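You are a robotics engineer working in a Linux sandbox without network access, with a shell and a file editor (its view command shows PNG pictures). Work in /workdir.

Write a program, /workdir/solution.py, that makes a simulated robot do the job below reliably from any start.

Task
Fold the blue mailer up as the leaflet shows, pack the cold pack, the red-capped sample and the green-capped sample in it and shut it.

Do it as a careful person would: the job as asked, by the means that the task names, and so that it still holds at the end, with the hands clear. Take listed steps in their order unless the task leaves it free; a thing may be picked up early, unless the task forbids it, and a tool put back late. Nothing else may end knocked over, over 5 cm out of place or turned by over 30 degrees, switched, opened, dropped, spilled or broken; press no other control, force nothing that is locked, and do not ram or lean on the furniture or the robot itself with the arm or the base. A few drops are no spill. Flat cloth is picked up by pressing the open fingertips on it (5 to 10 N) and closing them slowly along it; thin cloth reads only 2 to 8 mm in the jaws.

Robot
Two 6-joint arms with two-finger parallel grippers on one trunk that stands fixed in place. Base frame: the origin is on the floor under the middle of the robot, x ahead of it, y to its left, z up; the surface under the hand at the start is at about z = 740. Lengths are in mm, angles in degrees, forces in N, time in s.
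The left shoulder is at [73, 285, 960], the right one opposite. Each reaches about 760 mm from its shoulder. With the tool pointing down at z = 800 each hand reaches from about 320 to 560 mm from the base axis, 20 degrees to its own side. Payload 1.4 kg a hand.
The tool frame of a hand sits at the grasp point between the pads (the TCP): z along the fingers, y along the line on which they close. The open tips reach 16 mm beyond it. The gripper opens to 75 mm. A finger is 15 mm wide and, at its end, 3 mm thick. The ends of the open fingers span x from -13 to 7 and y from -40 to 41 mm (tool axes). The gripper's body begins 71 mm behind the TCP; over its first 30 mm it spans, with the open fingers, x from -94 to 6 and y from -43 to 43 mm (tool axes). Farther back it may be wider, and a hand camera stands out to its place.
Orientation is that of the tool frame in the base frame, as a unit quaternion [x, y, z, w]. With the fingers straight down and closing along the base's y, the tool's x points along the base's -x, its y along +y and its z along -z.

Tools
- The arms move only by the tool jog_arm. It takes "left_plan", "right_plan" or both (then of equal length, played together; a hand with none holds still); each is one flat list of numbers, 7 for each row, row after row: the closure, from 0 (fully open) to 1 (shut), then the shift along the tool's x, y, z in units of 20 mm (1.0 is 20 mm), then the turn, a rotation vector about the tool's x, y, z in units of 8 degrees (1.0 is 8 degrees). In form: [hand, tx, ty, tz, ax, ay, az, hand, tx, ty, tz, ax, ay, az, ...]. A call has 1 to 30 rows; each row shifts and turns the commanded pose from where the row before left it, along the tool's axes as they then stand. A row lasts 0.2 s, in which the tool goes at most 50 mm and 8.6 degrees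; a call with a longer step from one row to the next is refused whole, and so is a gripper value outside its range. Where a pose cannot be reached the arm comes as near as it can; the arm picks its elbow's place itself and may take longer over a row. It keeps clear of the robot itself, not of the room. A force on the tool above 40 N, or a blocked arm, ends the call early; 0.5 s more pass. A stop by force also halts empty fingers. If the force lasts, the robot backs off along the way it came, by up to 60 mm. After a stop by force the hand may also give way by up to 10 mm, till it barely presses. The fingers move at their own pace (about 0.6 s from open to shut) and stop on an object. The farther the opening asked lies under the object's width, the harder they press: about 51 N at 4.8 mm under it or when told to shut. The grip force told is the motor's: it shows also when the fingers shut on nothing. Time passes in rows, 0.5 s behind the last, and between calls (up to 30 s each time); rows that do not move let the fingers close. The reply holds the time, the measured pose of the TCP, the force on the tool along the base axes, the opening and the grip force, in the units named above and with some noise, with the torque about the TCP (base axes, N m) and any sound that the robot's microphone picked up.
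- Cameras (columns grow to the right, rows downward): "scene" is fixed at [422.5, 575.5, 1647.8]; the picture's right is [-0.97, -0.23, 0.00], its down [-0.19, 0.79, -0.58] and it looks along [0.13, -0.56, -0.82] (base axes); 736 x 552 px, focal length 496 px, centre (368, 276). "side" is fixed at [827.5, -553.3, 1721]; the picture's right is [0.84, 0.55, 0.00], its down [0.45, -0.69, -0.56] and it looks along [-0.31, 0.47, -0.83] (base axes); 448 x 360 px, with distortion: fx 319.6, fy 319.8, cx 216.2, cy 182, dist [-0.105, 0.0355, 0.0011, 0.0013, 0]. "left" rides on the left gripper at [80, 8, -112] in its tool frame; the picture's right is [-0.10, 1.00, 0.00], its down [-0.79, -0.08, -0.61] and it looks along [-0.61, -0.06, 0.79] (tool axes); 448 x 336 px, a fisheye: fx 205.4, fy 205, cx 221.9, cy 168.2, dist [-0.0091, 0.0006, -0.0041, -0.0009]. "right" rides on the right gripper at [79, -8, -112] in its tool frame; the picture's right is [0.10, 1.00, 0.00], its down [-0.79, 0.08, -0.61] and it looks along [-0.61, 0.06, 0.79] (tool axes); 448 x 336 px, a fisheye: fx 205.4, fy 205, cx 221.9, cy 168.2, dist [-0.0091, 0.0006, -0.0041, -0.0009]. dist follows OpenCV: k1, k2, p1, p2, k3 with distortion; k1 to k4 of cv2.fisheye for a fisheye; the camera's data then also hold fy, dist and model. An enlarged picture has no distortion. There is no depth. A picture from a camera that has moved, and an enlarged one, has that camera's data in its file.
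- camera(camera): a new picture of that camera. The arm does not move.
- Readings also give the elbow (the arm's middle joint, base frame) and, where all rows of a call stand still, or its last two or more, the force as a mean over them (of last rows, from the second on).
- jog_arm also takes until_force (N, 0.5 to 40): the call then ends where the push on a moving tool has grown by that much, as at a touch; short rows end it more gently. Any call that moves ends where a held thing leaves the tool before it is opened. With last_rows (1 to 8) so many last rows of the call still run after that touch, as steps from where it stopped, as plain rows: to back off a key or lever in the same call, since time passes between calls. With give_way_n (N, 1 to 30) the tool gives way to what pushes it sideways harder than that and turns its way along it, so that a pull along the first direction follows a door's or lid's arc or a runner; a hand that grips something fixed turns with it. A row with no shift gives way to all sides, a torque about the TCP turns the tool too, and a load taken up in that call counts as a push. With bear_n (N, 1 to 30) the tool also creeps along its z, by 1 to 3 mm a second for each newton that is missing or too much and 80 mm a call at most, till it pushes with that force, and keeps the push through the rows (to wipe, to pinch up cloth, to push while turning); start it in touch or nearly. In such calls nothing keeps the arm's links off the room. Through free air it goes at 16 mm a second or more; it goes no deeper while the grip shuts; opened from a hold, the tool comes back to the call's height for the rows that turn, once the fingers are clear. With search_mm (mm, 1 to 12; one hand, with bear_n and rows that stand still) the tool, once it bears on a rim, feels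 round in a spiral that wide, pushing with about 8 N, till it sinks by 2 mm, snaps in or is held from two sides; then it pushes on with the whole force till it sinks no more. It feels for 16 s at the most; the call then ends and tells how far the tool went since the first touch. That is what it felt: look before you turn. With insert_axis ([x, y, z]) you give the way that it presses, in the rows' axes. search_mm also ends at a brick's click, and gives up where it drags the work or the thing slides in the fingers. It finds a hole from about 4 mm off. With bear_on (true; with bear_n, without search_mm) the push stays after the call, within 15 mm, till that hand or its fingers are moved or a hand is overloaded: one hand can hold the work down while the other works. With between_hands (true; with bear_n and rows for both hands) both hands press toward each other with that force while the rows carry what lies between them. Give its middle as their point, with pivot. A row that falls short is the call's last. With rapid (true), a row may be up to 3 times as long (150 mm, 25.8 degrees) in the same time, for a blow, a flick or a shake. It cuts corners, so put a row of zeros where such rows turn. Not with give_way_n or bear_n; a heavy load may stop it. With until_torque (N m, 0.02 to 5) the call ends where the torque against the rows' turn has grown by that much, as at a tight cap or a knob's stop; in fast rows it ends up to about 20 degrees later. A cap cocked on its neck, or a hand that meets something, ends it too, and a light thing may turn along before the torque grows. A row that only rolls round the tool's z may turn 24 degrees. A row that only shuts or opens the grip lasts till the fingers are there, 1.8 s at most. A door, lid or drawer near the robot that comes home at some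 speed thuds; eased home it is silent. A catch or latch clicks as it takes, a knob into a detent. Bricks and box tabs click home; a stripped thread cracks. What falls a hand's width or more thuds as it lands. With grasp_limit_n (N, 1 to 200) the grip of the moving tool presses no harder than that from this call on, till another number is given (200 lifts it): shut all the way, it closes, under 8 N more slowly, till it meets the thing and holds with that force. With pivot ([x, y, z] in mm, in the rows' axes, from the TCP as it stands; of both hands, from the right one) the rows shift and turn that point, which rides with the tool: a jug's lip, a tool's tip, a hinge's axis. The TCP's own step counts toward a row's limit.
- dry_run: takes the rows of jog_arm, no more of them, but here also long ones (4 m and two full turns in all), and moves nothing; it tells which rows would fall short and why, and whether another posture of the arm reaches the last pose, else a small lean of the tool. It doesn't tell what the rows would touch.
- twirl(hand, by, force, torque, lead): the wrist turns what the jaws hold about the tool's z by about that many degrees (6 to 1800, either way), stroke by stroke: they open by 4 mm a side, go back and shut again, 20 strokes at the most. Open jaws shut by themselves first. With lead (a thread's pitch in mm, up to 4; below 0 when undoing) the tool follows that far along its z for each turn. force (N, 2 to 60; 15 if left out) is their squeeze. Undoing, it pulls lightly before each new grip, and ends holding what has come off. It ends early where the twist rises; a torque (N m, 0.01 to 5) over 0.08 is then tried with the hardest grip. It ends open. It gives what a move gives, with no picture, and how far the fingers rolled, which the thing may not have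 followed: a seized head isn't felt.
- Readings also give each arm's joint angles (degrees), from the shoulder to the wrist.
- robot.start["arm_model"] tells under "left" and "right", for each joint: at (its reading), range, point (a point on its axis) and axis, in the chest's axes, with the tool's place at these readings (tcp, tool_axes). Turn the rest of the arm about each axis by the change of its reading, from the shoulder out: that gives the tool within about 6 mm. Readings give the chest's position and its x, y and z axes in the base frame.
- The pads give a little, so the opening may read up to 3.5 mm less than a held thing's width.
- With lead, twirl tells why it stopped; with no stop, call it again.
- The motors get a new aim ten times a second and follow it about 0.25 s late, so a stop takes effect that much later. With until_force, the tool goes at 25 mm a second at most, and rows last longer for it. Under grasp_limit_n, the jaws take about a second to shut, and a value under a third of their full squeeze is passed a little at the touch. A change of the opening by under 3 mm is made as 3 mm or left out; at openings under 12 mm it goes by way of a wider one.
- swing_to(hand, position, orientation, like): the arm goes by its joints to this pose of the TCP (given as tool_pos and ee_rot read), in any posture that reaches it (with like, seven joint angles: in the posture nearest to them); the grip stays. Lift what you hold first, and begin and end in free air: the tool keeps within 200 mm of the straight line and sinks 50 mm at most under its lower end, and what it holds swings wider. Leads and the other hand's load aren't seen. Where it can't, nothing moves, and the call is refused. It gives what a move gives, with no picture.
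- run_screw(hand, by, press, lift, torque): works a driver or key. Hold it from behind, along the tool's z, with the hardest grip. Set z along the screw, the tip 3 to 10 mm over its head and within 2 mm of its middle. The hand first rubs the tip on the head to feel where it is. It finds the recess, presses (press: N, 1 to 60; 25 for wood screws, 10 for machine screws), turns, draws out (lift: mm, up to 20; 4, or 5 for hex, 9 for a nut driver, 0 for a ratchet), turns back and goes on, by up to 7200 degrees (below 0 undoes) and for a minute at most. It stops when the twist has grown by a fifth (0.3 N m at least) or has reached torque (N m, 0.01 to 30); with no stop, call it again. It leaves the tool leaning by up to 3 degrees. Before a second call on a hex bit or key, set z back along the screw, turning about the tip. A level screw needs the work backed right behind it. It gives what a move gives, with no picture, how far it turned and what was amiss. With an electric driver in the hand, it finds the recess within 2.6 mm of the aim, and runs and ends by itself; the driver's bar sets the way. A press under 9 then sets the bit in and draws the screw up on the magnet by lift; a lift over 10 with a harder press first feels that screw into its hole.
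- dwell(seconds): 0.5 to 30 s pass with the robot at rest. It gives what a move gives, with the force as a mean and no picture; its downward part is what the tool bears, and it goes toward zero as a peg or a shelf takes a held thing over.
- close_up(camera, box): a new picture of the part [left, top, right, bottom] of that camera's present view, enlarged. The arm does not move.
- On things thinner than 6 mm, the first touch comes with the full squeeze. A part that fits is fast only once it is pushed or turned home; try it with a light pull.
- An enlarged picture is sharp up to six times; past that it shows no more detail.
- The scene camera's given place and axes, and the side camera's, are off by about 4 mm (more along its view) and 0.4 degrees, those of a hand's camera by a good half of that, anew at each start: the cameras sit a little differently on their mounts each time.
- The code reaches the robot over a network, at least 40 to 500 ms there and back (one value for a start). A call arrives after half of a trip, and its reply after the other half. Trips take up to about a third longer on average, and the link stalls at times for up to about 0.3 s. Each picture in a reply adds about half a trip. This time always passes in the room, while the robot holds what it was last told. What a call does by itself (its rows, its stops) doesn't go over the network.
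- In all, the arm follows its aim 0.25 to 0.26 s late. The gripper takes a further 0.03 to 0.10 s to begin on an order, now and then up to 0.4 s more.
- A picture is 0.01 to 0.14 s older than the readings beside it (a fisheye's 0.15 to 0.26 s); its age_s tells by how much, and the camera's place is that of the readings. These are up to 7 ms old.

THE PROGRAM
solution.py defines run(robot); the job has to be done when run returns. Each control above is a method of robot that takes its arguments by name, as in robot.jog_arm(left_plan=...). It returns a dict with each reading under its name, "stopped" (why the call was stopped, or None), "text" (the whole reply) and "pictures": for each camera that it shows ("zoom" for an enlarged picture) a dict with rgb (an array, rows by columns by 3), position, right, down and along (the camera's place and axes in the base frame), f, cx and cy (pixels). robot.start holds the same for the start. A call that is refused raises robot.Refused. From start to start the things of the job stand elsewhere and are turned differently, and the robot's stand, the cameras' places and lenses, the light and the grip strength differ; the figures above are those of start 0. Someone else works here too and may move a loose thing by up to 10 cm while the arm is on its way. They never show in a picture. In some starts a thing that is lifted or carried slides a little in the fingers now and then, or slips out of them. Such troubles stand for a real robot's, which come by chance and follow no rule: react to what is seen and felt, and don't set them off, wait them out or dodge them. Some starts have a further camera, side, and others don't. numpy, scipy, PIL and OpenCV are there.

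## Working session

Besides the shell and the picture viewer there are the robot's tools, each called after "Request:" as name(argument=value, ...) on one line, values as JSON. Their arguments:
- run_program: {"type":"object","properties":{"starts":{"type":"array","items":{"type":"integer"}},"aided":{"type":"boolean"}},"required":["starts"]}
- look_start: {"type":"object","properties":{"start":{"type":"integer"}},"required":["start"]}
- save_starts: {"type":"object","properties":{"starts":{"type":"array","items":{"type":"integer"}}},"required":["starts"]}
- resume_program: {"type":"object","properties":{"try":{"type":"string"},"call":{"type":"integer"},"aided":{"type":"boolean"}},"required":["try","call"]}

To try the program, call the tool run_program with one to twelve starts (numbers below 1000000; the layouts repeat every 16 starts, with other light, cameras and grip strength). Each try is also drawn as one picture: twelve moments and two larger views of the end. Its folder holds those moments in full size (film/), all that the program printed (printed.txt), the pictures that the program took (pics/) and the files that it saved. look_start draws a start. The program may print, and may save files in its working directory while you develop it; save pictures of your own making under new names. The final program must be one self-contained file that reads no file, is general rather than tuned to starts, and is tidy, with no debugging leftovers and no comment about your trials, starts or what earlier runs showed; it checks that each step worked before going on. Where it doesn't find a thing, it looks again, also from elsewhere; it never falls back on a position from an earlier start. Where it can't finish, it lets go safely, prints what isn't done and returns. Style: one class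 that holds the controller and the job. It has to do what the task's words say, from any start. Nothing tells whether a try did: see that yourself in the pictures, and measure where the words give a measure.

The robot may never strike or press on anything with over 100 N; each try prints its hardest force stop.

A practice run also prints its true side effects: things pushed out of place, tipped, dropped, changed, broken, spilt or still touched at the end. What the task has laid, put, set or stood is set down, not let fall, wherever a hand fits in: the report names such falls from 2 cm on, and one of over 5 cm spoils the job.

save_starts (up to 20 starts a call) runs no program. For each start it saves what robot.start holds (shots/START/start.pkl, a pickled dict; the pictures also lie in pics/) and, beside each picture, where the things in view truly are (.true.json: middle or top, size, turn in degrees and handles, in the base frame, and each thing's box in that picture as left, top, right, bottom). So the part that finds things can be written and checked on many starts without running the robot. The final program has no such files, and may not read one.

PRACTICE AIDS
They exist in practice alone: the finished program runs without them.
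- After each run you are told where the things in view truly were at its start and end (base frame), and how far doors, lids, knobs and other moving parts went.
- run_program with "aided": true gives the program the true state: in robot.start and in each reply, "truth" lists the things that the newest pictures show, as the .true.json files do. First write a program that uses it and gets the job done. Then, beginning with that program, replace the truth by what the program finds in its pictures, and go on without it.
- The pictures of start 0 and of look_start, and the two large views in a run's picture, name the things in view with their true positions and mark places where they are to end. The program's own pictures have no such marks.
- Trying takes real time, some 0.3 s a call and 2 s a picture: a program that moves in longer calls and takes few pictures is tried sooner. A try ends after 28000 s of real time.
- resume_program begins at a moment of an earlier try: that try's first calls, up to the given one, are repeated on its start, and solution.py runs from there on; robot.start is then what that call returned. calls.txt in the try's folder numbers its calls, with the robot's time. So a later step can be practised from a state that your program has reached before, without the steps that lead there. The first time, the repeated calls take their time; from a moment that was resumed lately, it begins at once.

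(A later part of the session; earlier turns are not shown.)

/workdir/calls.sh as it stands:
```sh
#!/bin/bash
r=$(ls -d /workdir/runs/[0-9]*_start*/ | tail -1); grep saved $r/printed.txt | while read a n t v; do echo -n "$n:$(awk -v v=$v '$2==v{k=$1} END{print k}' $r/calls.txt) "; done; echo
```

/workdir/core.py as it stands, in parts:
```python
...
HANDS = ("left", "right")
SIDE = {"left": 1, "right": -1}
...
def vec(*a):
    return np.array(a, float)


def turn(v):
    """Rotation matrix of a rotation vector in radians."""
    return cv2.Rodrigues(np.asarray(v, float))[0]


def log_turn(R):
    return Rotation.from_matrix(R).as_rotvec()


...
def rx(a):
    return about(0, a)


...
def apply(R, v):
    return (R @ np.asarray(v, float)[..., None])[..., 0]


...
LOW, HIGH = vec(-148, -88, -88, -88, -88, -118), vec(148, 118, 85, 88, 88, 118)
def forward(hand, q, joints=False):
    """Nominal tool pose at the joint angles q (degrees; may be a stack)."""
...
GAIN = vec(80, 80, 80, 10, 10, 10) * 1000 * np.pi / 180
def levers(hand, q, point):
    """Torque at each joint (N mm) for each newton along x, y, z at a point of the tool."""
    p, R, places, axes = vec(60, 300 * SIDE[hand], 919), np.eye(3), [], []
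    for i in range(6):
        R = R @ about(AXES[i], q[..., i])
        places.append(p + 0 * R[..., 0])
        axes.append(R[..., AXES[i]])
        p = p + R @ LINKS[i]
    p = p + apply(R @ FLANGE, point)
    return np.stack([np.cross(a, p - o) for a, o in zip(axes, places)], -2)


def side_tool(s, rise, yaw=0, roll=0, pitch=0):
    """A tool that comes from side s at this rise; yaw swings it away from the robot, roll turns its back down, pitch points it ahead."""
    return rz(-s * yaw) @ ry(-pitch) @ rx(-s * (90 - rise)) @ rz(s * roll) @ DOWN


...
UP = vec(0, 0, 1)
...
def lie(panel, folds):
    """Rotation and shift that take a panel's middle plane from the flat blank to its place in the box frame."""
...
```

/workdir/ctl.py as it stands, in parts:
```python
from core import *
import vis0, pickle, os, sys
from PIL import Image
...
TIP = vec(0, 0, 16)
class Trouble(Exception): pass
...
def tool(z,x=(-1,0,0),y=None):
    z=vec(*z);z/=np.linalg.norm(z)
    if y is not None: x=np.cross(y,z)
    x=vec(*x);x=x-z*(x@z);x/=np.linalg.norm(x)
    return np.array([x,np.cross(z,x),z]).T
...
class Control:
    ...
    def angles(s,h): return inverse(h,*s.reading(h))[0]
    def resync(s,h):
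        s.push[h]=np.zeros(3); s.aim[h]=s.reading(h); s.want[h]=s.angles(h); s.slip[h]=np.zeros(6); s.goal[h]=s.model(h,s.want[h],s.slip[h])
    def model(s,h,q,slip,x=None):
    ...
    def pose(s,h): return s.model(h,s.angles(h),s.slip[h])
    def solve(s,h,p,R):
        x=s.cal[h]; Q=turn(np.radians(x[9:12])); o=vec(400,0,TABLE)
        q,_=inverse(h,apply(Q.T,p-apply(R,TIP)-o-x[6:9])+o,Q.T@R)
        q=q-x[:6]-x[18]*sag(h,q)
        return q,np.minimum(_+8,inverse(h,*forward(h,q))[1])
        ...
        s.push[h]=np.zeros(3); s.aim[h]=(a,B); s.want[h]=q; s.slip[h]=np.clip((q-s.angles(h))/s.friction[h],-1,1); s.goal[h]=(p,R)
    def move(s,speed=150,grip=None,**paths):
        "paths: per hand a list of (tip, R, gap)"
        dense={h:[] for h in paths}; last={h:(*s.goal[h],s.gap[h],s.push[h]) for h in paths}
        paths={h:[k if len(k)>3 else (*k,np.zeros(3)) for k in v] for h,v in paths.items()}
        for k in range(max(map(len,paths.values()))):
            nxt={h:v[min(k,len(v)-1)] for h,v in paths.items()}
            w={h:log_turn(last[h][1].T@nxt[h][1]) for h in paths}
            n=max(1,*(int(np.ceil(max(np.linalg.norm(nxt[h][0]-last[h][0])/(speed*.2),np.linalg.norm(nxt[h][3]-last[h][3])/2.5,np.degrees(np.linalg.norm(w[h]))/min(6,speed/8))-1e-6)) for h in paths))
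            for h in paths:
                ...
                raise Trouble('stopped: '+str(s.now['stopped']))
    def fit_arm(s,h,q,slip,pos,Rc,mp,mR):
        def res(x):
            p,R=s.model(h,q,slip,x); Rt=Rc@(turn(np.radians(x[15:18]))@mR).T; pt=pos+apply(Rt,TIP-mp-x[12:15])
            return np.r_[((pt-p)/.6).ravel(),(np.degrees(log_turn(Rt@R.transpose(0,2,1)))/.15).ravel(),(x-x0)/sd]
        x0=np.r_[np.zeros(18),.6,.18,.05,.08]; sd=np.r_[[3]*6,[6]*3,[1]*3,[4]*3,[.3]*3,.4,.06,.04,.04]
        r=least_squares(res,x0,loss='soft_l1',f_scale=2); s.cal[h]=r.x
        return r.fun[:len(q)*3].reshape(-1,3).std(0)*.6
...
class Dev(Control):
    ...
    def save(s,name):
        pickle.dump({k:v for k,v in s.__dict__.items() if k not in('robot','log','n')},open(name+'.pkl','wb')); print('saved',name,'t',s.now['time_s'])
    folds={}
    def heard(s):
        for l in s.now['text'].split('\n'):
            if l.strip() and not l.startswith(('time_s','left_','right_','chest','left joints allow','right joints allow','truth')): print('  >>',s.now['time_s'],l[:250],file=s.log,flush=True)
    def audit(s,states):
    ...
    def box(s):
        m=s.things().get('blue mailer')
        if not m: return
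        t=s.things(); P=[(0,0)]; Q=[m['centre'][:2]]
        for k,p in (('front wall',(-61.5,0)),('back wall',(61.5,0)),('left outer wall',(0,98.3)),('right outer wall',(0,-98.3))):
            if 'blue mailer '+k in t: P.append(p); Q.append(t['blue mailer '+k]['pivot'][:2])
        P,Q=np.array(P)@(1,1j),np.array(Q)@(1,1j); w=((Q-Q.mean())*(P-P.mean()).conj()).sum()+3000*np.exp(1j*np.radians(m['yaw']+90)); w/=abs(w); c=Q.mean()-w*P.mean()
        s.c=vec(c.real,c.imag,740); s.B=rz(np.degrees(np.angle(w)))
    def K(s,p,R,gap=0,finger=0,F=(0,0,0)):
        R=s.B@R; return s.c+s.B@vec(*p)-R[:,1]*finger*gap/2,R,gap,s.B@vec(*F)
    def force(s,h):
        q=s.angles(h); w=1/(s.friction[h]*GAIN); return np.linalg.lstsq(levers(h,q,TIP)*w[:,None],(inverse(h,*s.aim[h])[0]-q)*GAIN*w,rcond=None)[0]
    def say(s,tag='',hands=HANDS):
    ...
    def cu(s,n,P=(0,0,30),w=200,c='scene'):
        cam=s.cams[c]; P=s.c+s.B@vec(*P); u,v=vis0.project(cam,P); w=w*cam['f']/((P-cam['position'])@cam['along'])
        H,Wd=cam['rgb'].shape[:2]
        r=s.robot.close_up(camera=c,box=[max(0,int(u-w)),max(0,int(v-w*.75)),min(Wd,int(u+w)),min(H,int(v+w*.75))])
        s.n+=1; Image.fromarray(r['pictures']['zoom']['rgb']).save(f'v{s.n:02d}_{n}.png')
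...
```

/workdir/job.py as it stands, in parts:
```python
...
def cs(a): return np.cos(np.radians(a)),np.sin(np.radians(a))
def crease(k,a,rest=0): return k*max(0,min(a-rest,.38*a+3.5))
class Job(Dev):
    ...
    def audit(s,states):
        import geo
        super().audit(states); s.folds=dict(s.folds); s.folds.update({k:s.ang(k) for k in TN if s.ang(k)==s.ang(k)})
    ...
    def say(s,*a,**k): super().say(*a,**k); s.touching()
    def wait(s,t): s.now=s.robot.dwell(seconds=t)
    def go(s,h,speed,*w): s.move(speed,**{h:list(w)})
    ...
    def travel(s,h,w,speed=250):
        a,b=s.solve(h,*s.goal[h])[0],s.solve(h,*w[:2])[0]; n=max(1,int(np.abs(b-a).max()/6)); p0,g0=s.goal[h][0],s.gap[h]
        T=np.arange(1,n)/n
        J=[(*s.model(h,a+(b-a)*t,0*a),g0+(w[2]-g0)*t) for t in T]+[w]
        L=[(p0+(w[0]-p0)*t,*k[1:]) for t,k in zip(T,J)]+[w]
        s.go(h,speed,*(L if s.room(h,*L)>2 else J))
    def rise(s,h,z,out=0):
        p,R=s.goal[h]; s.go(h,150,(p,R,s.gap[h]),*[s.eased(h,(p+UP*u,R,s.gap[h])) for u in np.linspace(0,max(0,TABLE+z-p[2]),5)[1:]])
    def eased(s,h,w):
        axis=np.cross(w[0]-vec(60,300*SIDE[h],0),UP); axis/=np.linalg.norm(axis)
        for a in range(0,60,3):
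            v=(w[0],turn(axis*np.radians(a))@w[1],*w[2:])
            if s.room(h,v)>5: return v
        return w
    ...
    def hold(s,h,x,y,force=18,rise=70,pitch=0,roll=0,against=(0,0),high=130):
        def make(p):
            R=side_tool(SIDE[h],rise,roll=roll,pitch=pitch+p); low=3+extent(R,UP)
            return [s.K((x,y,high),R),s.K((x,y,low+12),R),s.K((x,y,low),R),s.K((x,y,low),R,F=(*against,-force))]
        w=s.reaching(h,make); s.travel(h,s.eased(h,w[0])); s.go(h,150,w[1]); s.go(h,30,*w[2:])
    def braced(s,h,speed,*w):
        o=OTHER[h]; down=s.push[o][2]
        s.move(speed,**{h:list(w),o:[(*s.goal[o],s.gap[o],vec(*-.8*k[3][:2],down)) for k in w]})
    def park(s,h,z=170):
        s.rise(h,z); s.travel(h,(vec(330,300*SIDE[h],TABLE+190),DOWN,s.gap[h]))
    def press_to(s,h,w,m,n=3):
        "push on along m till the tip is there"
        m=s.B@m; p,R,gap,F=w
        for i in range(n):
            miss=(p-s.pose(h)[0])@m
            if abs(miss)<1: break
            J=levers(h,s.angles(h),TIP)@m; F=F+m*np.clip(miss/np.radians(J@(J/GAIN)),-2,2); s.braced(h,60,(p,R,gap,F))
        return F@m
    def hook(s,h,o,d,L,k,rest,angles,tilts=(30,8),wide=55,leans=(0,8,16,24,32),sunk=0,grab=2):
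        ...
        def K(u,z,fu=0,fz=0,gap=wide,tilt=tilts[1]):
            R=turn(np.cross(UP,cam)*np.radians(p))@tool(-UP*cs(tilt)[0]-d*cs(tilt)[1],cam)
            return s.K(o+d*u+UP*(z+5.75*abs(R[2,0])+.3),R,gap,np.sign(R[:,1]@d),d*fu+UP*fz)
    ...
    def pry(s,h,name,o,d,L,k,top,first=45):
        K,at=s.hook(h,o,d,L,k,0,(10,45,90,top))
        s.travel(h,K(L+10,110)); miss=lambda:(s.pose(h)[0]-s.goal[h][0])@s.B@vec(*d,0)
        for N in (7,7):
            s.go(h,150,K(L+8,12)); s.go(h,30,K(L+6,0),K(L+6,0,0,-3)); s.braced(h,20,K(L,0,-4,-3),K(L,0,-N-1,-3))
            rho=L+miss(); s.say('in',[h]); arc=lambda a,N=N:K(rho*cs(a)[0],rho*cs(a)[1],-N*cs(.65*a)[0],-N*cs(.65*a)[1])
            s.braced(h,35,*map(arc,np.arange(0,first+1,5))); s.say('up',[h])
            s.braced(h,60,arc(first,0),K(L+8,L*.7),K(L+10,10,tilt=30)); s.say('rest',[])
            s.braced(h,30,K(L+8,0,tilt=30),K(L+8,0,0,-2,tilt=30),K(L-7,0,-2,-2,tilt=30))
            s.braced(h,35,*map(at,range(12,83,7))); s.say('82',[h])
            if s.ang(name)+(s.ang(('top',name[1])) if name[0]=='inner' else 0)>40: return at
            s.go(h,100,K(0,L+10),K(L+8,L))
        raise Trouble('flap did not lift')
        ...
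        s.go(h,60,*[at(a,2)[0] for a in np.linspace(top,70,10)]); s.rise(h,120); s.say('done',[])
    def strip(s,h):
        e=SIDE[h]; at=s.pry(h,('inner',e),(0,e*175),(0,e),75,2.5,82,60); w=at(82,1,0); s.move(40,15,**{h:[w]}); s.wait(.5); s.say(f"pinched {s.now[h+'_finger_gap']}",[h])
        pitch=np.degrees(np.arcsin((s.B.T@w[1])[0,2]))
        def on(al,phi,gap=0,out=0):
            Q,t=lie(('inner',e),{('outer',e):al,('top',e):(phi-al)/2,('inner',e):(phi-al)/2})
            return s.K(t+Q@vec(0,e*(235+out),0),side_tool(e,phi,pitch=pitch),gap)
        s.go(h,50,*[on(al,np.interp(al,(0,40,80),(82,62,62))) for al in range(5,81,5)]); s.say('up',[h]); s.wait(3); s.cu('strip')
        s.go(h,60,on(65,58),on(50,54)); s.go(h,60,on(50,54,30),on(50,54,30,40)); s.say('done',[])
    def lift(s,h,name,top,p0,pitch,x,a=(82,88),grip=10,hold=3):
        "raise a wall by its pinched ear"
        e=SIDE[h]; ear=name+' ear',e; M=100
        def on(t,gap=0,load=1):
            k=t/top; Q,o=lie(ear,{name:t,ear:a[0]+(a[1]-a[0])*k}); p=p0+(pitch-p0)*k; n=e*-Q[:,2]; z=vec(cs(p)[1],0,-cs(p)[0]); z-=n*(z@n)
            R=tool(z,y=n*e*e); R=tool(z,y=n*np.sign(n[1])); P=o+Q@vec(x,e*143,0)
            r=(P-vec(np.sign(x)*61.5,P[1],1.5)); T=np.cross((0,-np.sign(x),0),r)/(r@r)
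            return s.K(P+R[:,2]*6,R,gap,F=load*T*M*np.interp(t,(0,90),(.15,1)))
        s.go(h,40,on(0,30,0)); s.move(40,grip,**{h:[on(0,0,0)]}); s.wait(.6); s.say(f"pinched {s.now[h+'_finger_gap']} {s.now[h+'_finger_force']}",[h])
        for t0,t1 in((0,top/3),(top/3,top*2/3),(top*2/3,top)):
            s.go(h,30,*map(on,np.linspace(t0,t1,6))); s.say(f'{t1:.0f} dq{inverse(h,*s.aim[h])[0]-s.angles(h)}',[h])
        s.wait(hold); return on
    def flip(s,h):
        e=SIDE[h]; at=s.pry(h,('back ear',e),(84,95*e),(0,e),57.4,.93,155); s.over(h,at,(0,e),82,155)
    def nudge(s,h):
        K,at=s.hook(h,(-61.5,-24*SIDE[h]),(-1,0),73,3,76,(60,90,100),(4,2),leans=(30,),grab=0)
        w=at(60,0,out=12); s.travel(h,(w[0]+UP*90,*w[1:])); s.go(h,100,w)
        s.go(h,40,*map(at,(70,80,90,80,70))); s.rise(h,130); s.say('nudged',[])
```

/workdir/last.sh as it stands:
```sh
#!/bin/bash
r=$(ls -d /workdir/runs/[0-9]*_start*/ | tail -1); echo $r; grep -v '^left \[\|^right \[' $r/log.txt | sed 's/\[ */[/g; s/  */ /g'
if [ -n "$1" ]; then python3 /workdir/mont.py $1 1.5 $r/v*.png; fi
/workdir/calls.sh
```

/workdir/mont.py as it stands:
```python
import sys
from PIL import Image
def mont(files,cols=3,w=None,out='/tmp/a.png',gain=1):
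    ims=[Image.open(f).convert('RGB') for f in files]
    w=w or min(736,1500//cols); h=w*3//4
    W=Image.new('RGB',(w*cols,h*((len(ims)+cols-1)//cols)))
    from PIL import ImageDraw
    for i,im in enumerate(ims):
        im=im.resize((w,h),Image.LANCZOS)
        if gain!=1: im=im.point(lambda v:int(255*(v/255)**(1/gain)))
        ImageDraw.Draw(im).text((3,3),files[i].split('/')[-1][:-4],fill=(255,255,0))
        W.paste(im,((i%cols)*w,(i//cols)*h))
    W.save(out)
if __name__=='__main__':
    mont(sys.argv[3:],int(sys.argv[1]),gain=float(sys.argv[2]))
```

View /workdir/runs/054_start6/film.png

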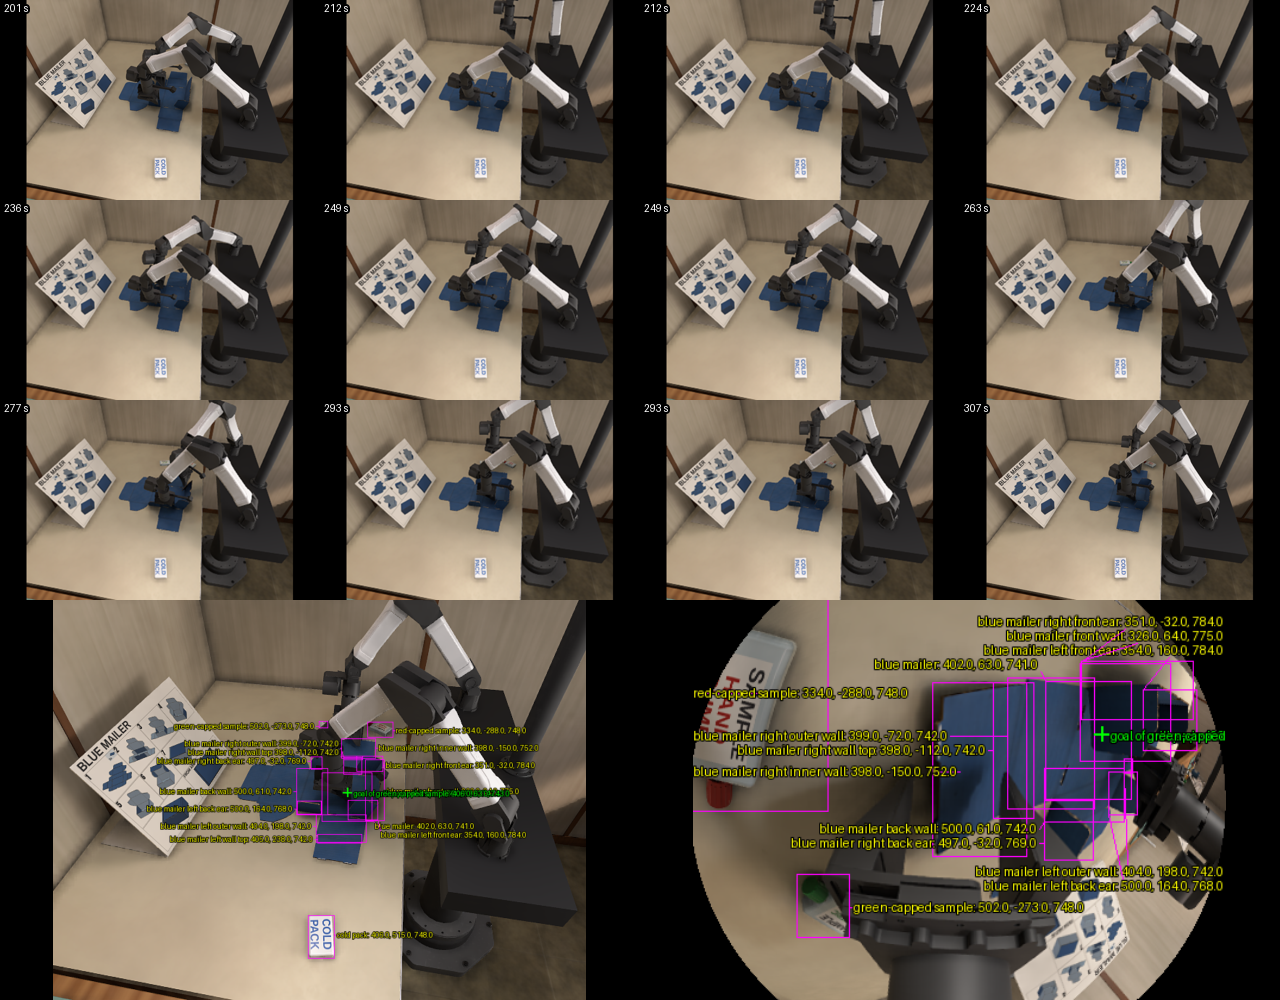

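```bash
cd /workdir; python3 - <<'E'
s=open('ctl.py').read()
s=s.replace("""    def heard(s):
""","""    def heard(s):
        if s.now['stopped']: print('STOP',[(h,s.now[h+'_force'],s.now[h+'_ft_torque'],s.angles(h),s.B.T@(s.pose(h)[0]-s.c)) for h in HANDS],file=s.log,flush=True)
""")
open('ctl.py','w').write(s)
s=open('job.py').read()
s=s.replace("""s.braced(h,30,K(L+8,0,tilt=30),K(L+8,0,0,-2,tilt=30),K(L-7,0,-2,-2,tilt=30))""","""s.save('p'); s.braced(h,30,K(L+8,0,tilt=30),K(L+8,0,0,-2,tilt=30)); s.say(f"down {s.now['left_force']} {s.now['right_force']}"); s.braced(h,30,K(L-7,0,-2,-2,tilt=30)); s.say(f"under {s.now['left_force']} {s.now['right_force']}")""")
open('job.py','w').write(s)
E
sed -i 's/mont.py $1 1.5 $r\/v\*.png; fi/mont.py $1 1.5 $r\/v*.png 2>\/dev\/null; fi/' last.sh
```

```text
(no output)
```

Request:
resume_program(try="053_start6", call=123, aided=true)

```text
start 6: the program ran to its end; ended at 327 s after 20 calls; force stops 1, the hardest at 40 N; side effects: lab box right inner is still touched; picture: runs/055_start6/film.png
truly, at the start (base frame, mm): blue mailer middle [399.0, 61.0, 741.0], turned -90.0 degrees; cold pack middle [406.0, 515.0, 748.0], turned 102.0 degrees; blue mailer inside top [403.0, 61.0, 743.0], turned -90.0 degrees; red-capped sample middle [334.0, -288.0, 748.0], turned -31.0 degrees; green-capped sample middle [502.0, -273.0, 748.0], turned -165.0 degrees; blue mailer left front ear middle [302.0, 184.0, 741.0], turned to -0.0 degrees (shut 90.0, open 0.0); blue mailer right front ear middle [302.0, -62.0, 741.0], turned to -0.0 degrees (shut 90.0, open 0.0); blue mailer front wall middle [301.0, 61.0, 741.0], turned to 0.0 degrees (shut 90.0, open 0.0); blue mailer left outer wall middle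 [399.0, 196.0, 741.0], turned to 0.0 degrees (shut 90.0, open 0.0); blue mailer left wall top middle [399.0, 236.0, 741.0], turned to 0.0 degrees (shut 90.0, open 0.0); blue mailer right outer wall middle [399.0, -74.0, 741.0], turned to 0.0 degrees (shut 90.0, open 0.0); blue mailer right wall top middle [399.0, -114.0, 741.0], turned to 0.0 degrees (shut 90.0, open 0.0); blue mailer left inner wall middle [399.0, 275.0, 741.0], turned to 0.0 degrees (shut 90.0, open 0.0); blue mailer right inner wall middle [399.0, -153.0, 741.0], turned to 0.0 degrees (shut 90.0, open 0.0); blue mailer left back ear middle [496.0, 184.0, 741.0], turned to 0.0 degrees (shut 90.0, open 0.0); blue mailer back wall middle [497.0, 61.0, 741.0], turned to -0.0 degrees (shut 90.0, open 0.0)
truly, at the end (base frame, mm): blue mailer middle [401.0, 62.0, 741.0], turned -91.0 degrees; cold pack middle [406.0, 515.0, 748.0], turned 102.0 degrees; blue mailer inside top [405.0, 62.0, 743.0], turned -91.0 degrees; red-capped sample middle [334.0, -288.0, 748.0], turned -31.0 degrees; green-capped sample middle [502.0, -273.0, 748.0], turned -165.0 degrees; blue mailer right inner wall middle [396.0, -121.0, 819.0], turned to 11.2 degrees (shut 90.0, open 0.0); blue mailer right wall top middle [397.0, -97.0, 787.0], turned to 6.2 degrees (shut 90.0, open 0.0); blue mailer front wall middle [326.0, 64.0, 775.0], turned to 68.0 degrees (shut 90.0, open 0.0); blue mailer left front ear middle [354.0, 160.0, 784.0], turned to 87.8 degrees (shut 90.0, open 0.0); blue mailer left outer wall middle [404.0, 197.0, 742.0], turned to 0.3 degrees (shut 90.0, open 0.0); blue mailer right outer wall middle [398.0, -65.0, 763.0], turned to 36.6 degrees (shut 90.0, open 0.0); blue mailer back wall middle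 [499.0, 60.0, 742.0], turned to 0.0 degrees (shut 90.0, open 0.0); blue mailer left back ear middle [500.0, 163.0, 768.0], turned to 73.0 degrees (shut 90.0, open 0.0); blue mailer right front ear middle [349.0, -32.0, 784.0], turned to 88.9 degrees (shut 90.0, open 0.0); blue mailer left wall top middle [405.0, 237.0, 742.0], turned to 0.9 degrees (shut 90.0, open 0.0); blue mailer right back ear middle [495.0, -34.0, 769.0], turned to 92.9 degrees (shut 90.0, open 0.0)
truly, parts that move: blue mailer left front ear turns from 90 (shut) to 0 (open) degrees: -0 at the start, -0 to 87.8 on the way, 87.8 at the end; blue mailer right front ear turns from 90 (shut) to 0 (open) degrees: -0 at the start, -0 to 89 on the way, 88.9 at the end; blue mailer front wall turns from 90 (shut) to 0 (open) degrees: 0 at the start, 0 to 68 on the way, 68 at the end; blue mailer left outer wall turns from 90 (shut) to 0 (open) degrees: 0 at the start, 0 to 1.2 on the way, 0.3 at the end; blue mailer left wall top turns from 90 (shut) to 0 (open) degrees: 0 at the start, 0 to 0.9 on the way, 0.9 at the end; blue mailer right outer wall turns from 90 (shut) to 0 (open) degrees: 0 at the start, 0 to 64.3 on the way, 36.6 at the end; blue mailer right wall top turns from 90 (shut) to 0 (open) degrees: 0 at the start, 0 to 20 on the way, 6.2 at the end; blue mailer left inner wall turns from 90 (shut) to 0 (open) degrees: 0 at the start, 0 to 0.8 on the way, 0.8 at the end
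saved p t 305.2
stopped: stopped in row 1 (left hand): the force on the tool passed its limit at 40 N (the readings are from after the stop); the commanded pose is now the measured one
```

```bash
cd /workdir; ./last.sh 3
```

```text
/workdir/runs/055_start6/
290 held l[-3.8 34.3 -0.7] e[-3.7 4.4 -4. ] F[-0.5 -0.4 -20.6] r[-32. -117.7 121.6] e[2. -0.6 1.6] F[-0.2 -0.1 2.9] rfe=89 lfe=88 rbe=93 lbe=73 F=68 lt=1 box[402 63 741] -1 t0
298 in r[-1.6 -219.5 3.2] e[-1.5 3.3 -0.9] F[0.5 7.9 -2.5] rfe=89 lfe=88 rbe=93 lbe=73 F=68 lt=1 box[402 63 741] -1 t0
302 up r[-0.8 -187.2 63.8] e[-0.8 -3.6 -2.4] F[0.1 5.8 -3.2] rfe=89 lfe=88 rbe=93 lbe=73 F=68 lt=1 rt=18 ri=39 box[402 63 741] -1 t0
305 rest rfe=89 lfe=88 rbe=93 lbe=73 F=68 lt=1 rt=3 ri=14 box[402 63 741] -1 t0
307 down [-1.9, -1.0, 17.3] [-1.3, 0.1, 5.1] l[-2.9 34.2 -0.8] e[-2.9 4.3 -4. ] F[-0.6 0.5 -18.6] r[-1.3 -235.4 13.9] e[-1.4 -1.2 -0.1] F[-0.1 1.2 -4.4] rfe=89 lfe=88 rbe=93 lbe=73 F=68 lt=1 rt=3 ri=14 box[402 63 741] -1 t0
308 under [0.3, 2.3, 17.1] [0.5, -2.3, 4.4] l[-3.5 34.1 -0.6] e[-3.4 4.2 -3.9] F[-0.1 -2.5 -17.5] r[-0.9 -219. 14.1] e[-0.9 0.2 0. ] F[-0.1 3.2 -3.1] rfe=89 lfe=88 rbe=93 lbe=73 F=68 lt=1 rt=3 ri=14 box[402 63 741] -1 t0
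313 82 r[-0.1 -167.8 63.2] e[-0.2 -1.9 0.6] F[-0.6 1.6 -2.1] rfe=89 lfe=88 rbe=93 lbe=73 F=68 ro=13 lt=1 rt=20 ri=44 box[402 63 741] -1 t0
 near right {'inner-/fing': 0}
315 pinched 7.4 r[0.7 -184.6 58.6] e[0.7 0.1 -1.4] F[0.5 0.9 1. ] rfe=89 lfe=88 rbe=93 lbe=73 F=68 ro=12 lt=1 rt=19 ri=44 box[402 63 741] -1 t0
 near right {'inner-/fing': 0}
319 up r[-0.6 -148.3 113.3] e[-0.8 -8.4 -16.8] F[-0.7 0.3 3.1] rfe=89 lfe=88 rbe=93 lbe=73 F=68 lo=1 ro=64 lt=1 rt=1 box[401 62 743] -1 t1
 near right {'inner-/fing': 0}
STOP [('left', [0.7, 0.5, 0.3], [-0.02, 0.07, 0.02], array([-25.4, 46.4, 2.1, 37.8, -9. , -24.9]), array([-4.2, 30.7, 3.4])), ('right', [0.5, 0.0, 0.7], [-0.01, 0.01, -0.01], array([9.7, 34. , 8.7, 41.9, 38. , 15. ]), array([0.9, -179.2, 95.7]))]
 >> 326.5 stops so far: 1, the hardest at 40 N
 >> 326.5 stopped in row 1 (left hand): the force on the tool passed its limit at 40 N (the readings are from after the stop); the commanded pose is now the measured one
p:133 
```

```bash
cd /workdir; grep -H "stopped" runs/*/printed.txt runs/*/log.txt | cut -c1-170; tail -5 runs/055_start6/calls.txt; grep -H -i "hardest\|stop" runs/0[0-3]*/printed.txt | cut -c1-150 | head
```

```text
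runs/003_start1/printed.txt:['stopped', 'text', 'time_s', 'left_tool_pos', 'left_ee_rot', 'left_force', 'left_ft_torque', 'left_finger_gap', 'left_finger_force', 'left_jo
runs/012_start6/printed.txt:    raise Trouble('stopped: '+str(s.now['stopped']))
runs/012_start6/printed.txt:ctl.Trouble: stopped: stopped in row 5 (left hand): the arm was blocked (hand on something outside); the commanded pose is now the measured on
runs/025_start6/printed.txt:stopped: stopped in row 1 (right hand): the force on the tool passed its limit at 40 N (the readings are from after the stop) (hand on the oth
runs/028_start6/printed.txt:stopped: stopped in row 14 (right hand): the force on the tool passed its limit at 40 N (the readings are from after the stop); the commanded 
runs/035_start6/printed.txt:stopped: stopped in row 5 (left hand): the arm was blocked (hand on something outside); the commanded pose is now the measured one
runs/044_start6/printed.txt:stopped: stopped in row 5 (right hand): the force on the tool passed its limit at 40 N (the readings are from after the stop); the commanded p
runs/047_start6/printed.txt:stopped: stopped in row 5 (right hand): the force on the tool passed its limit at 40 N (the readings are from after the stop); the commanded p
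runs/054_start6/printed.txt:stopped: stopped in row 6 (right hand): the force on the tool passed its limit at 40 N (the readings are from after the stop); the commanded p
runs/055_start6/printed.txt:stopped: stopped in row 1 (left hand): the force on the tool passed its limit at 40 N (the readings are from after the stop); the commanded po
runs/023_start6/log.txt:{'stopped': None, 'text': 'left hand would fall short: row 1, 2 (row 1: joint 6 at its end (1 is at the shoulder); short by 31.0 mm and 14.0 degre
runs/044_start6/log.txt:  >> 71.6 stopped in row 5 (right hand): the force on the tool passed its limit at 40 N (the readings are from after the stop); the commanded pose
runs/047_start6/log.txt:  >> 116.2 stopped in row 5 (right hand): the force on the tool passed its limit at 40 N (the readings are from after the stop); the commanded pos
runs/054_start6/log.txt:  >> 307.3 stopped in row 6 (right hand): the force on the tool passed its limit at 40 N (the readings are from after the stop); the commanded pos
runs/055_start6/log.txt:  >> 326.5 stopped in row 1 (left hand): the force on the tool passed its limit at 40 N (the readings are from after the stop); the commanded pose
139 319.3 s jog_arm
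140 322.9 s dwell
141 323.1 s close_up
142 325.5 s jog_arm
143 326.5 s jog_arm
runs/003_start1/printed.txt:['stopped', 'text', 'time_s', 'left_tool_pos', 'left_ee_rot', 'left_force', 'left_ft_torque', 'left_finger_gap', 'left_fin
runs/012_start6/printed.txt:    raise Trouble('stopped: '+str(s.now['stopped']))
runs/012_start6/printed.txt:ctl.Trouble: stopped: stopped in row 5 (left hand): the arm was blocked (hand on something outside); the commanded pose is
runs/025_start6/printed.txt:stopped: stopped in row 1 (right hand): the force on the tool passed its limit at 40 N (the readings are from after the st
runs/028_start6/printed.txt:stopped: stopped in row 14 (right hand): the force on the tool passed its limit at 40 N (the readings are from after the s
runs/035_start6/printed.txt:stopped: stopped in row 5 (left hand): the arm was blocked (hand on something outside); the commanded pose is now the meas
```

```bash
cd /workdir
python3 - <<'E'
s=open('core.py').read()
s=s.replace('''"""Torque at each joint (N mm) for each newton along x, y, z at a point of the tool."""''','''"""Torque at each joint (N mm) for each unit of force and torque at a point of the tool."""''')
s=s.replace("np.stack([np.cross(a, p - o) for a, o in zip(axes, places)], -2)","np.stack([np.concatenate([np.cross(a, p - o), a], -1) for a, o in zip(axes, places)], -2)")
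open('core.py','w').write(s)
s=open('ctl.py').read()
a=s.index("    def move(s,"); b=s.index("    def fit_arm")
s=s[:a]+'''    def state(s,h): return (*s.goal[h],s.gap[h],s.push[h])
    def rows(s,speed,last,paths):
        dense={h:[] for h in paths}
        for k in range(max(map(len,paths.values()))):
            nxt={h:v[min(k,len(v)-1)] for h,v in paths.items()}
            w={h:log_turn(last[h][1].T@nxt[h][1]) for h in paths}
            n=max(1,*(int(np.ceil(max(np.linalg.norm(nxt[h][0]-last[h][0])/(speed*.2),np.linalg.norm(nxt[h][3][:3]-last[h][3][:3])/2.5,np.degrees(np.linalg.norm(w[h]))/min(6,speed/5))-1e-6)) for h in paths))
            for h in paths:
                a,b=last[h],nxt[h]
                dense[h]+=[(a[0]+(b[0]-a[0])*t,a[1]@turn(w[h]*t),a[2]+(b[2]-a[2])*t,a[3]+(b[3]-a[3])*t) for t in np.arange(1,n+1)/n]
            last=nxt
        return dense
    def move(s,speed=150,grip=None,tries=2,**paths):
        "paths: per hand a list of (tip, R, gap, wrench)"
        for h in HANDS: s.push[h]=np.r_[s.push[h],np.zeros(6)][:6]
        paths={h:[(*k[:3],np.r_[k[3] if len(k)>3 else [],np.zeros(6)][:6]) for k in v] for h,v in paths.items()}
        dense=s.rows(speed,{h:s.state(h) for h in paths},paths)
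        plans={};states={}
        for h,v in dense.items():
            q,room=s.solve(h,np.array([k[0] for k in v]),np.array([k[1] for k in v]))
            if room.min()<1: raise Trouble(f'{h} hand out of reach {room.min():.0f} {v[room.argmin()][0]} {q[room.argmin()]}')
            q=q+apply(levers(h,q,TIP),np.array([k[3] for k in v]))/GAIN
            want,slip,(p,R)=s.want[h],s.slip[h],s.aim[h]; plans[h]=[]; states[h]=[]
            for qk,k in zip(q,v):
                slip=np.clip(slip+(qk-want)/.15,-1,1); want=qk
                a,B=forward(h,np.clip(qk+slip*(s.friction[h]+s.cal[h][[19,20,20,21,21,21]])+s.bias[h],LOW,HIGH))
                d=R.T@(a-p); w=log_turn(R.T@B)
                d*=min(1,49/(np.linalg.norm(d)+1e-9)); w*=min(1,np.radians(8.5)/(np.linalg.norm(w)+1e-9))
                plans[h].append([1-k[2]/75,*(d/20),*(np.degrees(w)/8)]); p,R=p+R@d,R@turn(w)
                states[h].append((want,slip,(p,R),k))
        s.audit(states)
        n=len(plans[h]); size=int(np.ceil(n/np.ceil(n/30)))
        for i in range(0,n,size):
            s.now=s.robot.jog_arm(**{h+'_plan':[float(x) for r in v[i:i+size] for x in r] for h,v in plans.items()},**({'grasp_limit_n':grip} if grip else {}))
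            s.heard()
            if s.now['stopped']:
                row=re.search(r'row (\\d+)',s.now['stopped']); at=min(n-1,i+(int(row[1])-1 if row else 0))
                rest={h:dense[h][at:] if h in dense else [s.state(h)] for h in HANDS}
                for h in HANDS: s.resync(h); s.gap[h]=rest[h][0][2]
                if not tries: raise Trouble('stopped: '+s.now['stopped'])
                return s.move(speed,grip,tries-1,**rest)
            for h in plans:
                s.want[h],s.slip[h],s.aim[h],k=states[h][min(i+size,n)-1]; s.goal[h]=k[:2]; s.gap[h]=k[2]; s.push[h]=k[3]
'''+s[b:]
s=s.replace("import vis0, pickle, os, sys","import vis0, pickle, os, sys, re")
s=s.replace("s.push[h]=np.zeros(3)","s.push[h]=np.zeros(6)")
s=s.replace("levers(h,q,TIP)*w[:,None]","levers(h,q,TIP)[:,:3]*w[:,None]")
s=s.replace("def K(s,p,R,gap=0,finger=0,F=(0,0,0)):","def K(s,p,R,gap=0,finger=0,F=(0,0,0),T=(0,0,0)):").replace("R,gap,s.B@vec(*F)","R,gap,np.r_[s.B@vec(*F),s.B@vec(*T)]")
open('ctl.py','w').write(s)
s=open('job.py').read()
s=s.replace("J=levers(h,s.angles(h),TIP)@m; F=F+m*np.clip","J=levers(h,s.angles(h),TIP)[:,:3]@m; F=F+np.r_[m,0,0,0]*np.clip").replace("return F@m","return F[:3]@m")
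s=s.replace("""s.save('p'); s.braced(h,30,K(L+8,0,tilt=30),K(L+8,0,0,-2,tilt=30)); s.say(f"down {s.now['left_force']} {s.now['right_force']}"); s.braced(h,30,K(L-7,0,-2,-2,tilt=30)); s.say(f"under {s.now['left_force']} {s.now['right_force']}")""","""s.braced(h,30,K(L+8,0,tilt=30),K(L+8,0,0,-2,tilt=30),K(L-7,0,-2,-2,tilt=30))""")
a=s.index("    def strip(s,h):"); b=s.index("    def lift(")
s=s[:a]+'''    def strip(s,h):
        e=SIDE[h]; at=s.pry(h,('inner',e),(0,e*175),(0,e),75,2.5,82,55); w=at(82,1,0); s.move(40,30,**{h:[w]}); s.wait(.5); s.say(f"pinched {s.now[h+'_finger_gap']}",[h])
        pitch=np.degrees(np.arcsin((s.B.T@w[1])[0,2]))
        def on(al,phi,gap=0,out=0,load=0):
            Q,t=lie(('inner',e),{('outer',e):al,('top',e):(phi-al)/2,('inner',e):(phi-al)/2})
            return s.K(t+Q@vec(0,e*(235+out),0),side_tool(e,phi,pitch=pitch),gap,F=vec(0,-e*cs(al)[1],cs(al)[0])*load*crease(5,al)/73)
        s.go(h,50,*[on(al,np.interp(al,(0,45,85),(82,68,78)),load=1) for al in range(15,86,5)]); s.say('up',[h]); s.wait(2)
        s.go(h,60,on(65,66,load=.5),on(46,58)); s.go(h,60,on(46,58,30),on(46,58,30),on(46,58,30,40)); s.say('done',[])
    def back(s,h,stages=((0,60),(34,88)),first=-10):
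        e=SIDE[h]
        for a0,a1 in stages:
            def on(a,gap=0,out=0,load=0):
                Q,t=lie('back',{'back':a}); R=side_tool(e,90,pitch=first+a-a0); P=t+Q@vec(61.5+46,95*e,30)-R[:,2]*out
                F=vec(0,0,-6)*load; T=np.cross(vec(61.5,60*e,0)-P,F)+vec(0,-1,0)*load*(crease(8,a,max(0,a0-8))+60)
                return s.K(P,R,gap,F=F,T=T)
            s.travel(h,s.eased(h,on(a0,44,70))); s.go(h,80,on(a0,44)); s.move(40,200,**{h:[on(a0)]}); s.wait(.5); s.say(f"pinched {s.now[h+'_finger_gap']}",[h])
            s.go(h,40,*[on(a,load=1) for a in np.linspace(a0,a1,12)]); s.say(f'{a1}',[h]); s.box()
            if a1==stages[-1][1]: return
            s.wait(3); end=.62*a1-3; s.go(h,40,*[on(a,load=(a-end)/(a1-end)) for a in np.linspace(a1,end,6)]); s.go(h,60,on(end,44),on(end,44),on(end,44,45)); s.say('let go',[]); s.box()
    def curl(s,h,al0=44,be0=14,x=0,pitch=30,rho=55):
        e=SIDE[h]
        def at(al,be,clear=0,load=1):
            Q,t=lie(('inner',e),{('outer',e):al,('top',e):be/2,('inner',e):be/2}); m=Q[:,2]
            B=t+Q@vec(x,e*(178+np.interp(be,(90,180),(rho,rho-5))),-1.5-clear-1.5)
            tilt=np.interp(al+be,(60,110,180,225,270),(50,48,30,12,0)); R=rx(-e*tilt)@side_tool(e,90,pitch=pitch)
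            gap=min(75,max(0,(100.3-e*B[1])/cs(tilt)[0])) if be>45 else 20
            F=m*load*(crease(5,al,al0-8)+40)/(rho+73) if be<=30 else m*load*(crease(5,be/2)+40)/rho*np.interp(be,(90,120),(1,0))
            return s.K(B,R,gap,-1*e*1,F)
        w=at(al0,be0,14,0); up=(w[0]-w[1][:,2]*50,*w[1:]); s.travel(h,s.eased(h,(up[0]+UP*50,*w[1:]))); s.go(h,100,up,w)
        s.braced(h,50,*[at(al,np.interp(al,(al0,90),(be0,30))) for al in np.linspace(al0,90,8)]); s.say('outer up'); s.cu('outer')
        for b0,b1 in((30,90),(90,135),(135,160)):
            s.braced(h,40,*[at(90,be) for be in np.linspace(b0,b1,8)[1:]]); s.say(f"{b1} gap {s.now[h+'_finger_gap']}"); s.cu(f'b{b1}')
        w=at(90,180); s.move(30,25,**{h:[(w[0],w[1],0)]}); s.wait(1.5); s.say(f"clamped {s.now[h+'_finger_gap']}"); s.cu('clamped')
'''+s[b:]
s=s.replace("[(*s.goal[o],s.gap[o],vec(*-.8*k[3][:2],down)) for k in w]","[(*s.goal[o],s.gap[o],np.r_[-.8*k[3][:2],s.push[o][2:]]) for k in w]")
open('job.py','w').write(s)
E
cat > solution.py <<'E'
import sys; sys.path.insert(0,'/workdir')
from job import *
def run(robot):
    s=Job(robot,load='/workdir/runs/053_start6/c.pkl'); K=s.K
    try:
        s.rise('left',30); s.hold('left',0,10,16,rise=82,high=30)
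        s.strip('right'); s.box(); s.rise('right',170); s.rise('left',30); s.hold('left',20,55,12,rise=72,high=30); s.nudge('right'); s.park('left')
        s.hold('right',0,-10,16,rise=82); s.strip('left'); s.rise('left',170); s.park('right'); s.box(); s.cu('done'); s.save('d')
        s.back('left'); s.cu('back'); s.save('e')
    except Trouble as e: print(e)
E
```

```text
(no output)
```

Request:
resume_program(try="053_start6", call=123, aided=true)

```text
start 6: the program ran to its end; ended at 408 s after 51 calls; force stops 0; side effects: none; picture: runs/056_start6/film.png
truly, at the start (base frame, mm): blue mailer middle [399.0, 61.0, 741.0], turned -90.0 degrees; cold pack middle [406.0, 515.0, 748.0], turned 102.0 degrees; blue mailer inside top [403.0, 61.0, 743.0], turned -90.0 degrees; red-capped sample middle [334.0, -288.0, 748.0], turned -31.0 degrees; green-capped sample middle [502.0, -273.0, 748.0], turned -165.0 degrees; blue mailer left front ear middle [302.0, 184.0, 741.0], turned to -0.0 degrees (shut 90.0, open 0.0); blue mailer right front ear middle [302.0, -62.0, 741.0], turned to -0.0 degrees (shut 90.0, open 0.0); blue mailer front wall middle [301.0, 61.0, 741.0], turned to 0.0 degrees (shut 90.0, open 0.0); blue mailer left outer wall middle [399.0, 196.0, 741.0], turned to 0.0 degrees (shut 90.0, open 0.0); blue mailer left wall top middle [399.0, 236.0, 741.0], turned to 0.0 degrees (shut 90.0, open 0.0); blue mailer right outer wall middle [399.0, -74.0, 741.0], turned to 0.0 degrees (shut 90.0, open 0.0); blue mailer right wall top middle [399.0, -114.0, 741.0], turned to 0.0 degrees (shut 90.0, open 0.0); blue mailer left inner wall middle [399.0, 275.0, 741.0], turned to 0.0 degrees (shut 90.0, open 0.0); blue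 mailer right inner wall middle [399.0, -153.0, 741.0], turned to 0.0 degrees (shut 90.0, open 0.0); blue mailer left back ear middle [496.0, 184.0, 741.0], turned to 0.0 degrees (shut 90.0, open 0.0); blue mailer back wall middle [497.0, 61.0, 741.0], turned to -0.0 degrees (shut 90.0, open 0.0)
truly, at the end (base frame, mm): blue mailer middle [402.0, 65.0, 741.0], turned -91.0 degrees; cold pack middle [406.0, 515.0, 748.0], turned 102.0 degrees; blue mailer inside top [406.0, 65.0, 743.0], turned -91.0 degrees; red-capped sample middle [334.0, -288.0, 748.0], turned -31.0 degrees; green-capped sample middle [502.0, -273.0, 748.0], turned -165.0 degrees; blue mailer left back ear middle [500.0, 166.0, 768.0], turned to 73.1 degrees (shut 90.0, open 0.0); blue mailer left inner wall middle [405.0, 244.0, 824.0], turned to 1.3 degrees (shut 90.0, open 0.0); blue mailer left lid wing middle [599.0, 175.0, 742.0], turned to 0.0 degrees (shut 90.0, open 0.0); blue mailer left wall top middle [405.0, 220.0, 792.0], turned to 11.6 degrees (shut 90.0, open 0.0); blue mailer left outer wall middle [404.0, 191.0, 766.0], turned to 41.1 degrees (shut 90.0, open 0.0); blue mailer back wall middle [500.0, 63.0, 741.0], turned to 0.0 degrees (shut 90.0, open 0.0); blue mailer left front ear middle [367.0, 162.0, 779.0], turned to 88.0 degrees (shut 90.0, open 0.0); blue mailer lid middle [596.0, 61.0, 741.0], turned to -0.0 degrees (shut 90.0, open 0.0); blue mailer right back ear middle [496.0, -30.0, 769.0], turned to 92.9 degrees (shut 90.0, open 0.0); blue mailer front wall middle [337.0, 66.0, 778.0], turned to 84.9 degrees (shut 90.0, open 0.0); blue mailer tuck flap middle [689.0, 59.0, 741.0], turned to -0.0 degrees (shut 90.0, open 0.0)
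truly, parts that move: blue mailer left front ear turns from 90 (shut) to 0 (open) degrees: -0 at the start, -0 to 88.2 on the way, 88 at the end; blue mailer right front ear turns from 90 (shut) to 0 (open) degrees: -0 at the start, -0 to 89 on the way, 88.9 at the end; blue mailer front wall turns from 90 (shut) to 0 (open) degrees: 0 at the start, 0 to 85 on the way, 84.9 at the end; blue mailer left outer wall turns from 90 (shut) to 0 (open) degrees: 0 at the start, 0 to 80.9 on the way, 41.1 at the end; blue mailer left wall top turns from 90 (shut) to 0 (open) degrees: 0 at the start, 0 to 35.1 on the way, 11.6 at the end; blue mailer right outer wall turns from 90 (shut) to 0 (open) degrees: 0 at the start, 0 to 82 on the way, 41.5 at the end; blue mailer right wall top turns from 90 (shut) to 0 (open) degrees: 0 at the start, 0 to 20.6 on the way, 4.7 at the end; blue mailer left inner wall turns from 90 (shut) to 0 (open) degrees: 0 at the start, -6 to 33.8 on the way, 1.3 at the end
saved d t 405.5
left hand out of reach -80 [511.1 157.9 771.5] [-15.3  84.1 -76.8  91.5  -3.3 -14.2]
```

```bash
cd /workdir; ./last.sh 3
```

```text
/workdir/runs/056_start6/
298 in r[-1.9 -219.5 3.4] e[-1.8 3.3 -0.8] F[0.5 7.9 -2.5] rfe=89 lfe=88 rbe=93 lbe=73 F=68 lt=1 box[402 63 741] -1 t0
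302 up r[-1.2 -194.5 58.4] e[-1.3 -5.6 -4.5] F[0.1 6. -1. ] rfe=89 lfe=88 rbe=93 lbe=73 F=68 lt=1 rt=18 ri=32 box[402 63 741] -1 t0
305 rest rfe=89 lfe=88 rbe=93 lbe=73 F=68 lt=1 rt=2 ri=10 box[402 63 741] -1 t0
311 82 r[-1.6 -169.4 63.7] e[-1.7 -3.6 1. ] F[-0.2 2.1 -2.2] rfe=89 lfe=88 rbe=93 lbe=73 F=68 ro=6 lt=1 rt=21 ri=53 box[402 63 741] -1 t0
 near right {'inner-/fing': 0}
314 pinched 2.2 r[-2.1 -184.1 60.2] e[-2.1 0.6 0.2] F[0.6 0.8 -0.6] rfe=89 lfe=88 rbe=93 lbe=73 F=68 ro=5 lt=1 rt=19 ri=58 box[402 63 741] -1 t0
 near right {'inner-/fing': 0}
319 up r[-2.2 -116.7 130.3] e[-2.2 0.8 -6.3] F[0.4 1.9 2.1] rfe=89 lfe=88 rbe=93 lbe=73 F=68 ro=82 lt=1 rt=1 ri=-3 box[401 63 741] -1 t0
 near right {'inner-/fing': 0}
326 done rfe=89 lfe=88 rbe=93 lbe=73 F=68 ro=42 lt=1 rt=5 ri=8 box[401 63 741] -1 t0
 hands 45 fore/fing cmd 38 fore/fing
 hands 30 cam/fing cmd 50 fore/fing
 hands 32 cam/fing cmd 36 wrist/fing
 hands 38 cam/fing cmd 34 fore/fing
347 nudged rfe=89 lfe=88 rbe=93 lbe=73 F=85 ro=42 lt=1 li=1 box[401 63 741] -1 t0
 hands 21 cam/fing cmd 27 fing/fing
 hands 23 fing/fing cmd 18 body/fing
369 in l[-6.1 218.6 3.9] e[-6.2 -4. -0.2] F[-0.7 -8.2 -6.1] rfe=89 lfe=88 rbe=93 lbe=73 F=85 ro=42 lt=1 rt=5 li=1 box[401 63 741] -1 t0
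373 up l[-6. 189.2 60.2] e[-6. 0.9 -2. ] F[0.6 -5.3 0. ] rfe=89 lfe=88 rbe=93 lbe=73 F=85 ro=42 lt=26 rt=5 li=29 box[401 63 741] -1 t0
376 rest rfe=89 lfe=88 rbe=93 lbe=73 F=85 ro=42 lt=8 rt=5 li=10 box[401 63 741] -1 t0
383 82 l[-3.4 169.1 66.5] e[-3.3 3.3 3.9] F[0.3 -1.8 -0.4] rfe=89 lfe=88 rbe=93 lbe=73 F=85 lo=12 ro=42 lt=33 rt=5 li=31 box[401 63 741] -1 t0
 near left {'inner+/fing': 0}
385 pinched 2.2 l[-2.7 181.8 63.6] e[-2.8 -2.9 3.6] F[0.1 -0.1 -1.7] rfe=89 lfe=88 rbe=93 lbe=73 F=85 lo=12 ro=42 lt=35 rt=5 li=34 box[401 63 741] -1 t0
 near left {'inner+/fing': 0}
390 up l[-2.4 118.8 123.7] e[-2.3 1.3 -12.9] F[-0.5 -1.4 5.7] rfe=89 lfe=88 rbe=93 lbe=73 F=85 lo=81 ro=42 lt=4 rt=5 li=-6 box[402 64 741] -2 t0
 near left {'inner+/fing': 0}
397 done rfe=89 lfe=88 rbe=93 lbe=73 F=85 lo=41 ro=42 lt=12 rt=5 li=1 box[402 65 741] -1 t0
d:172 
```

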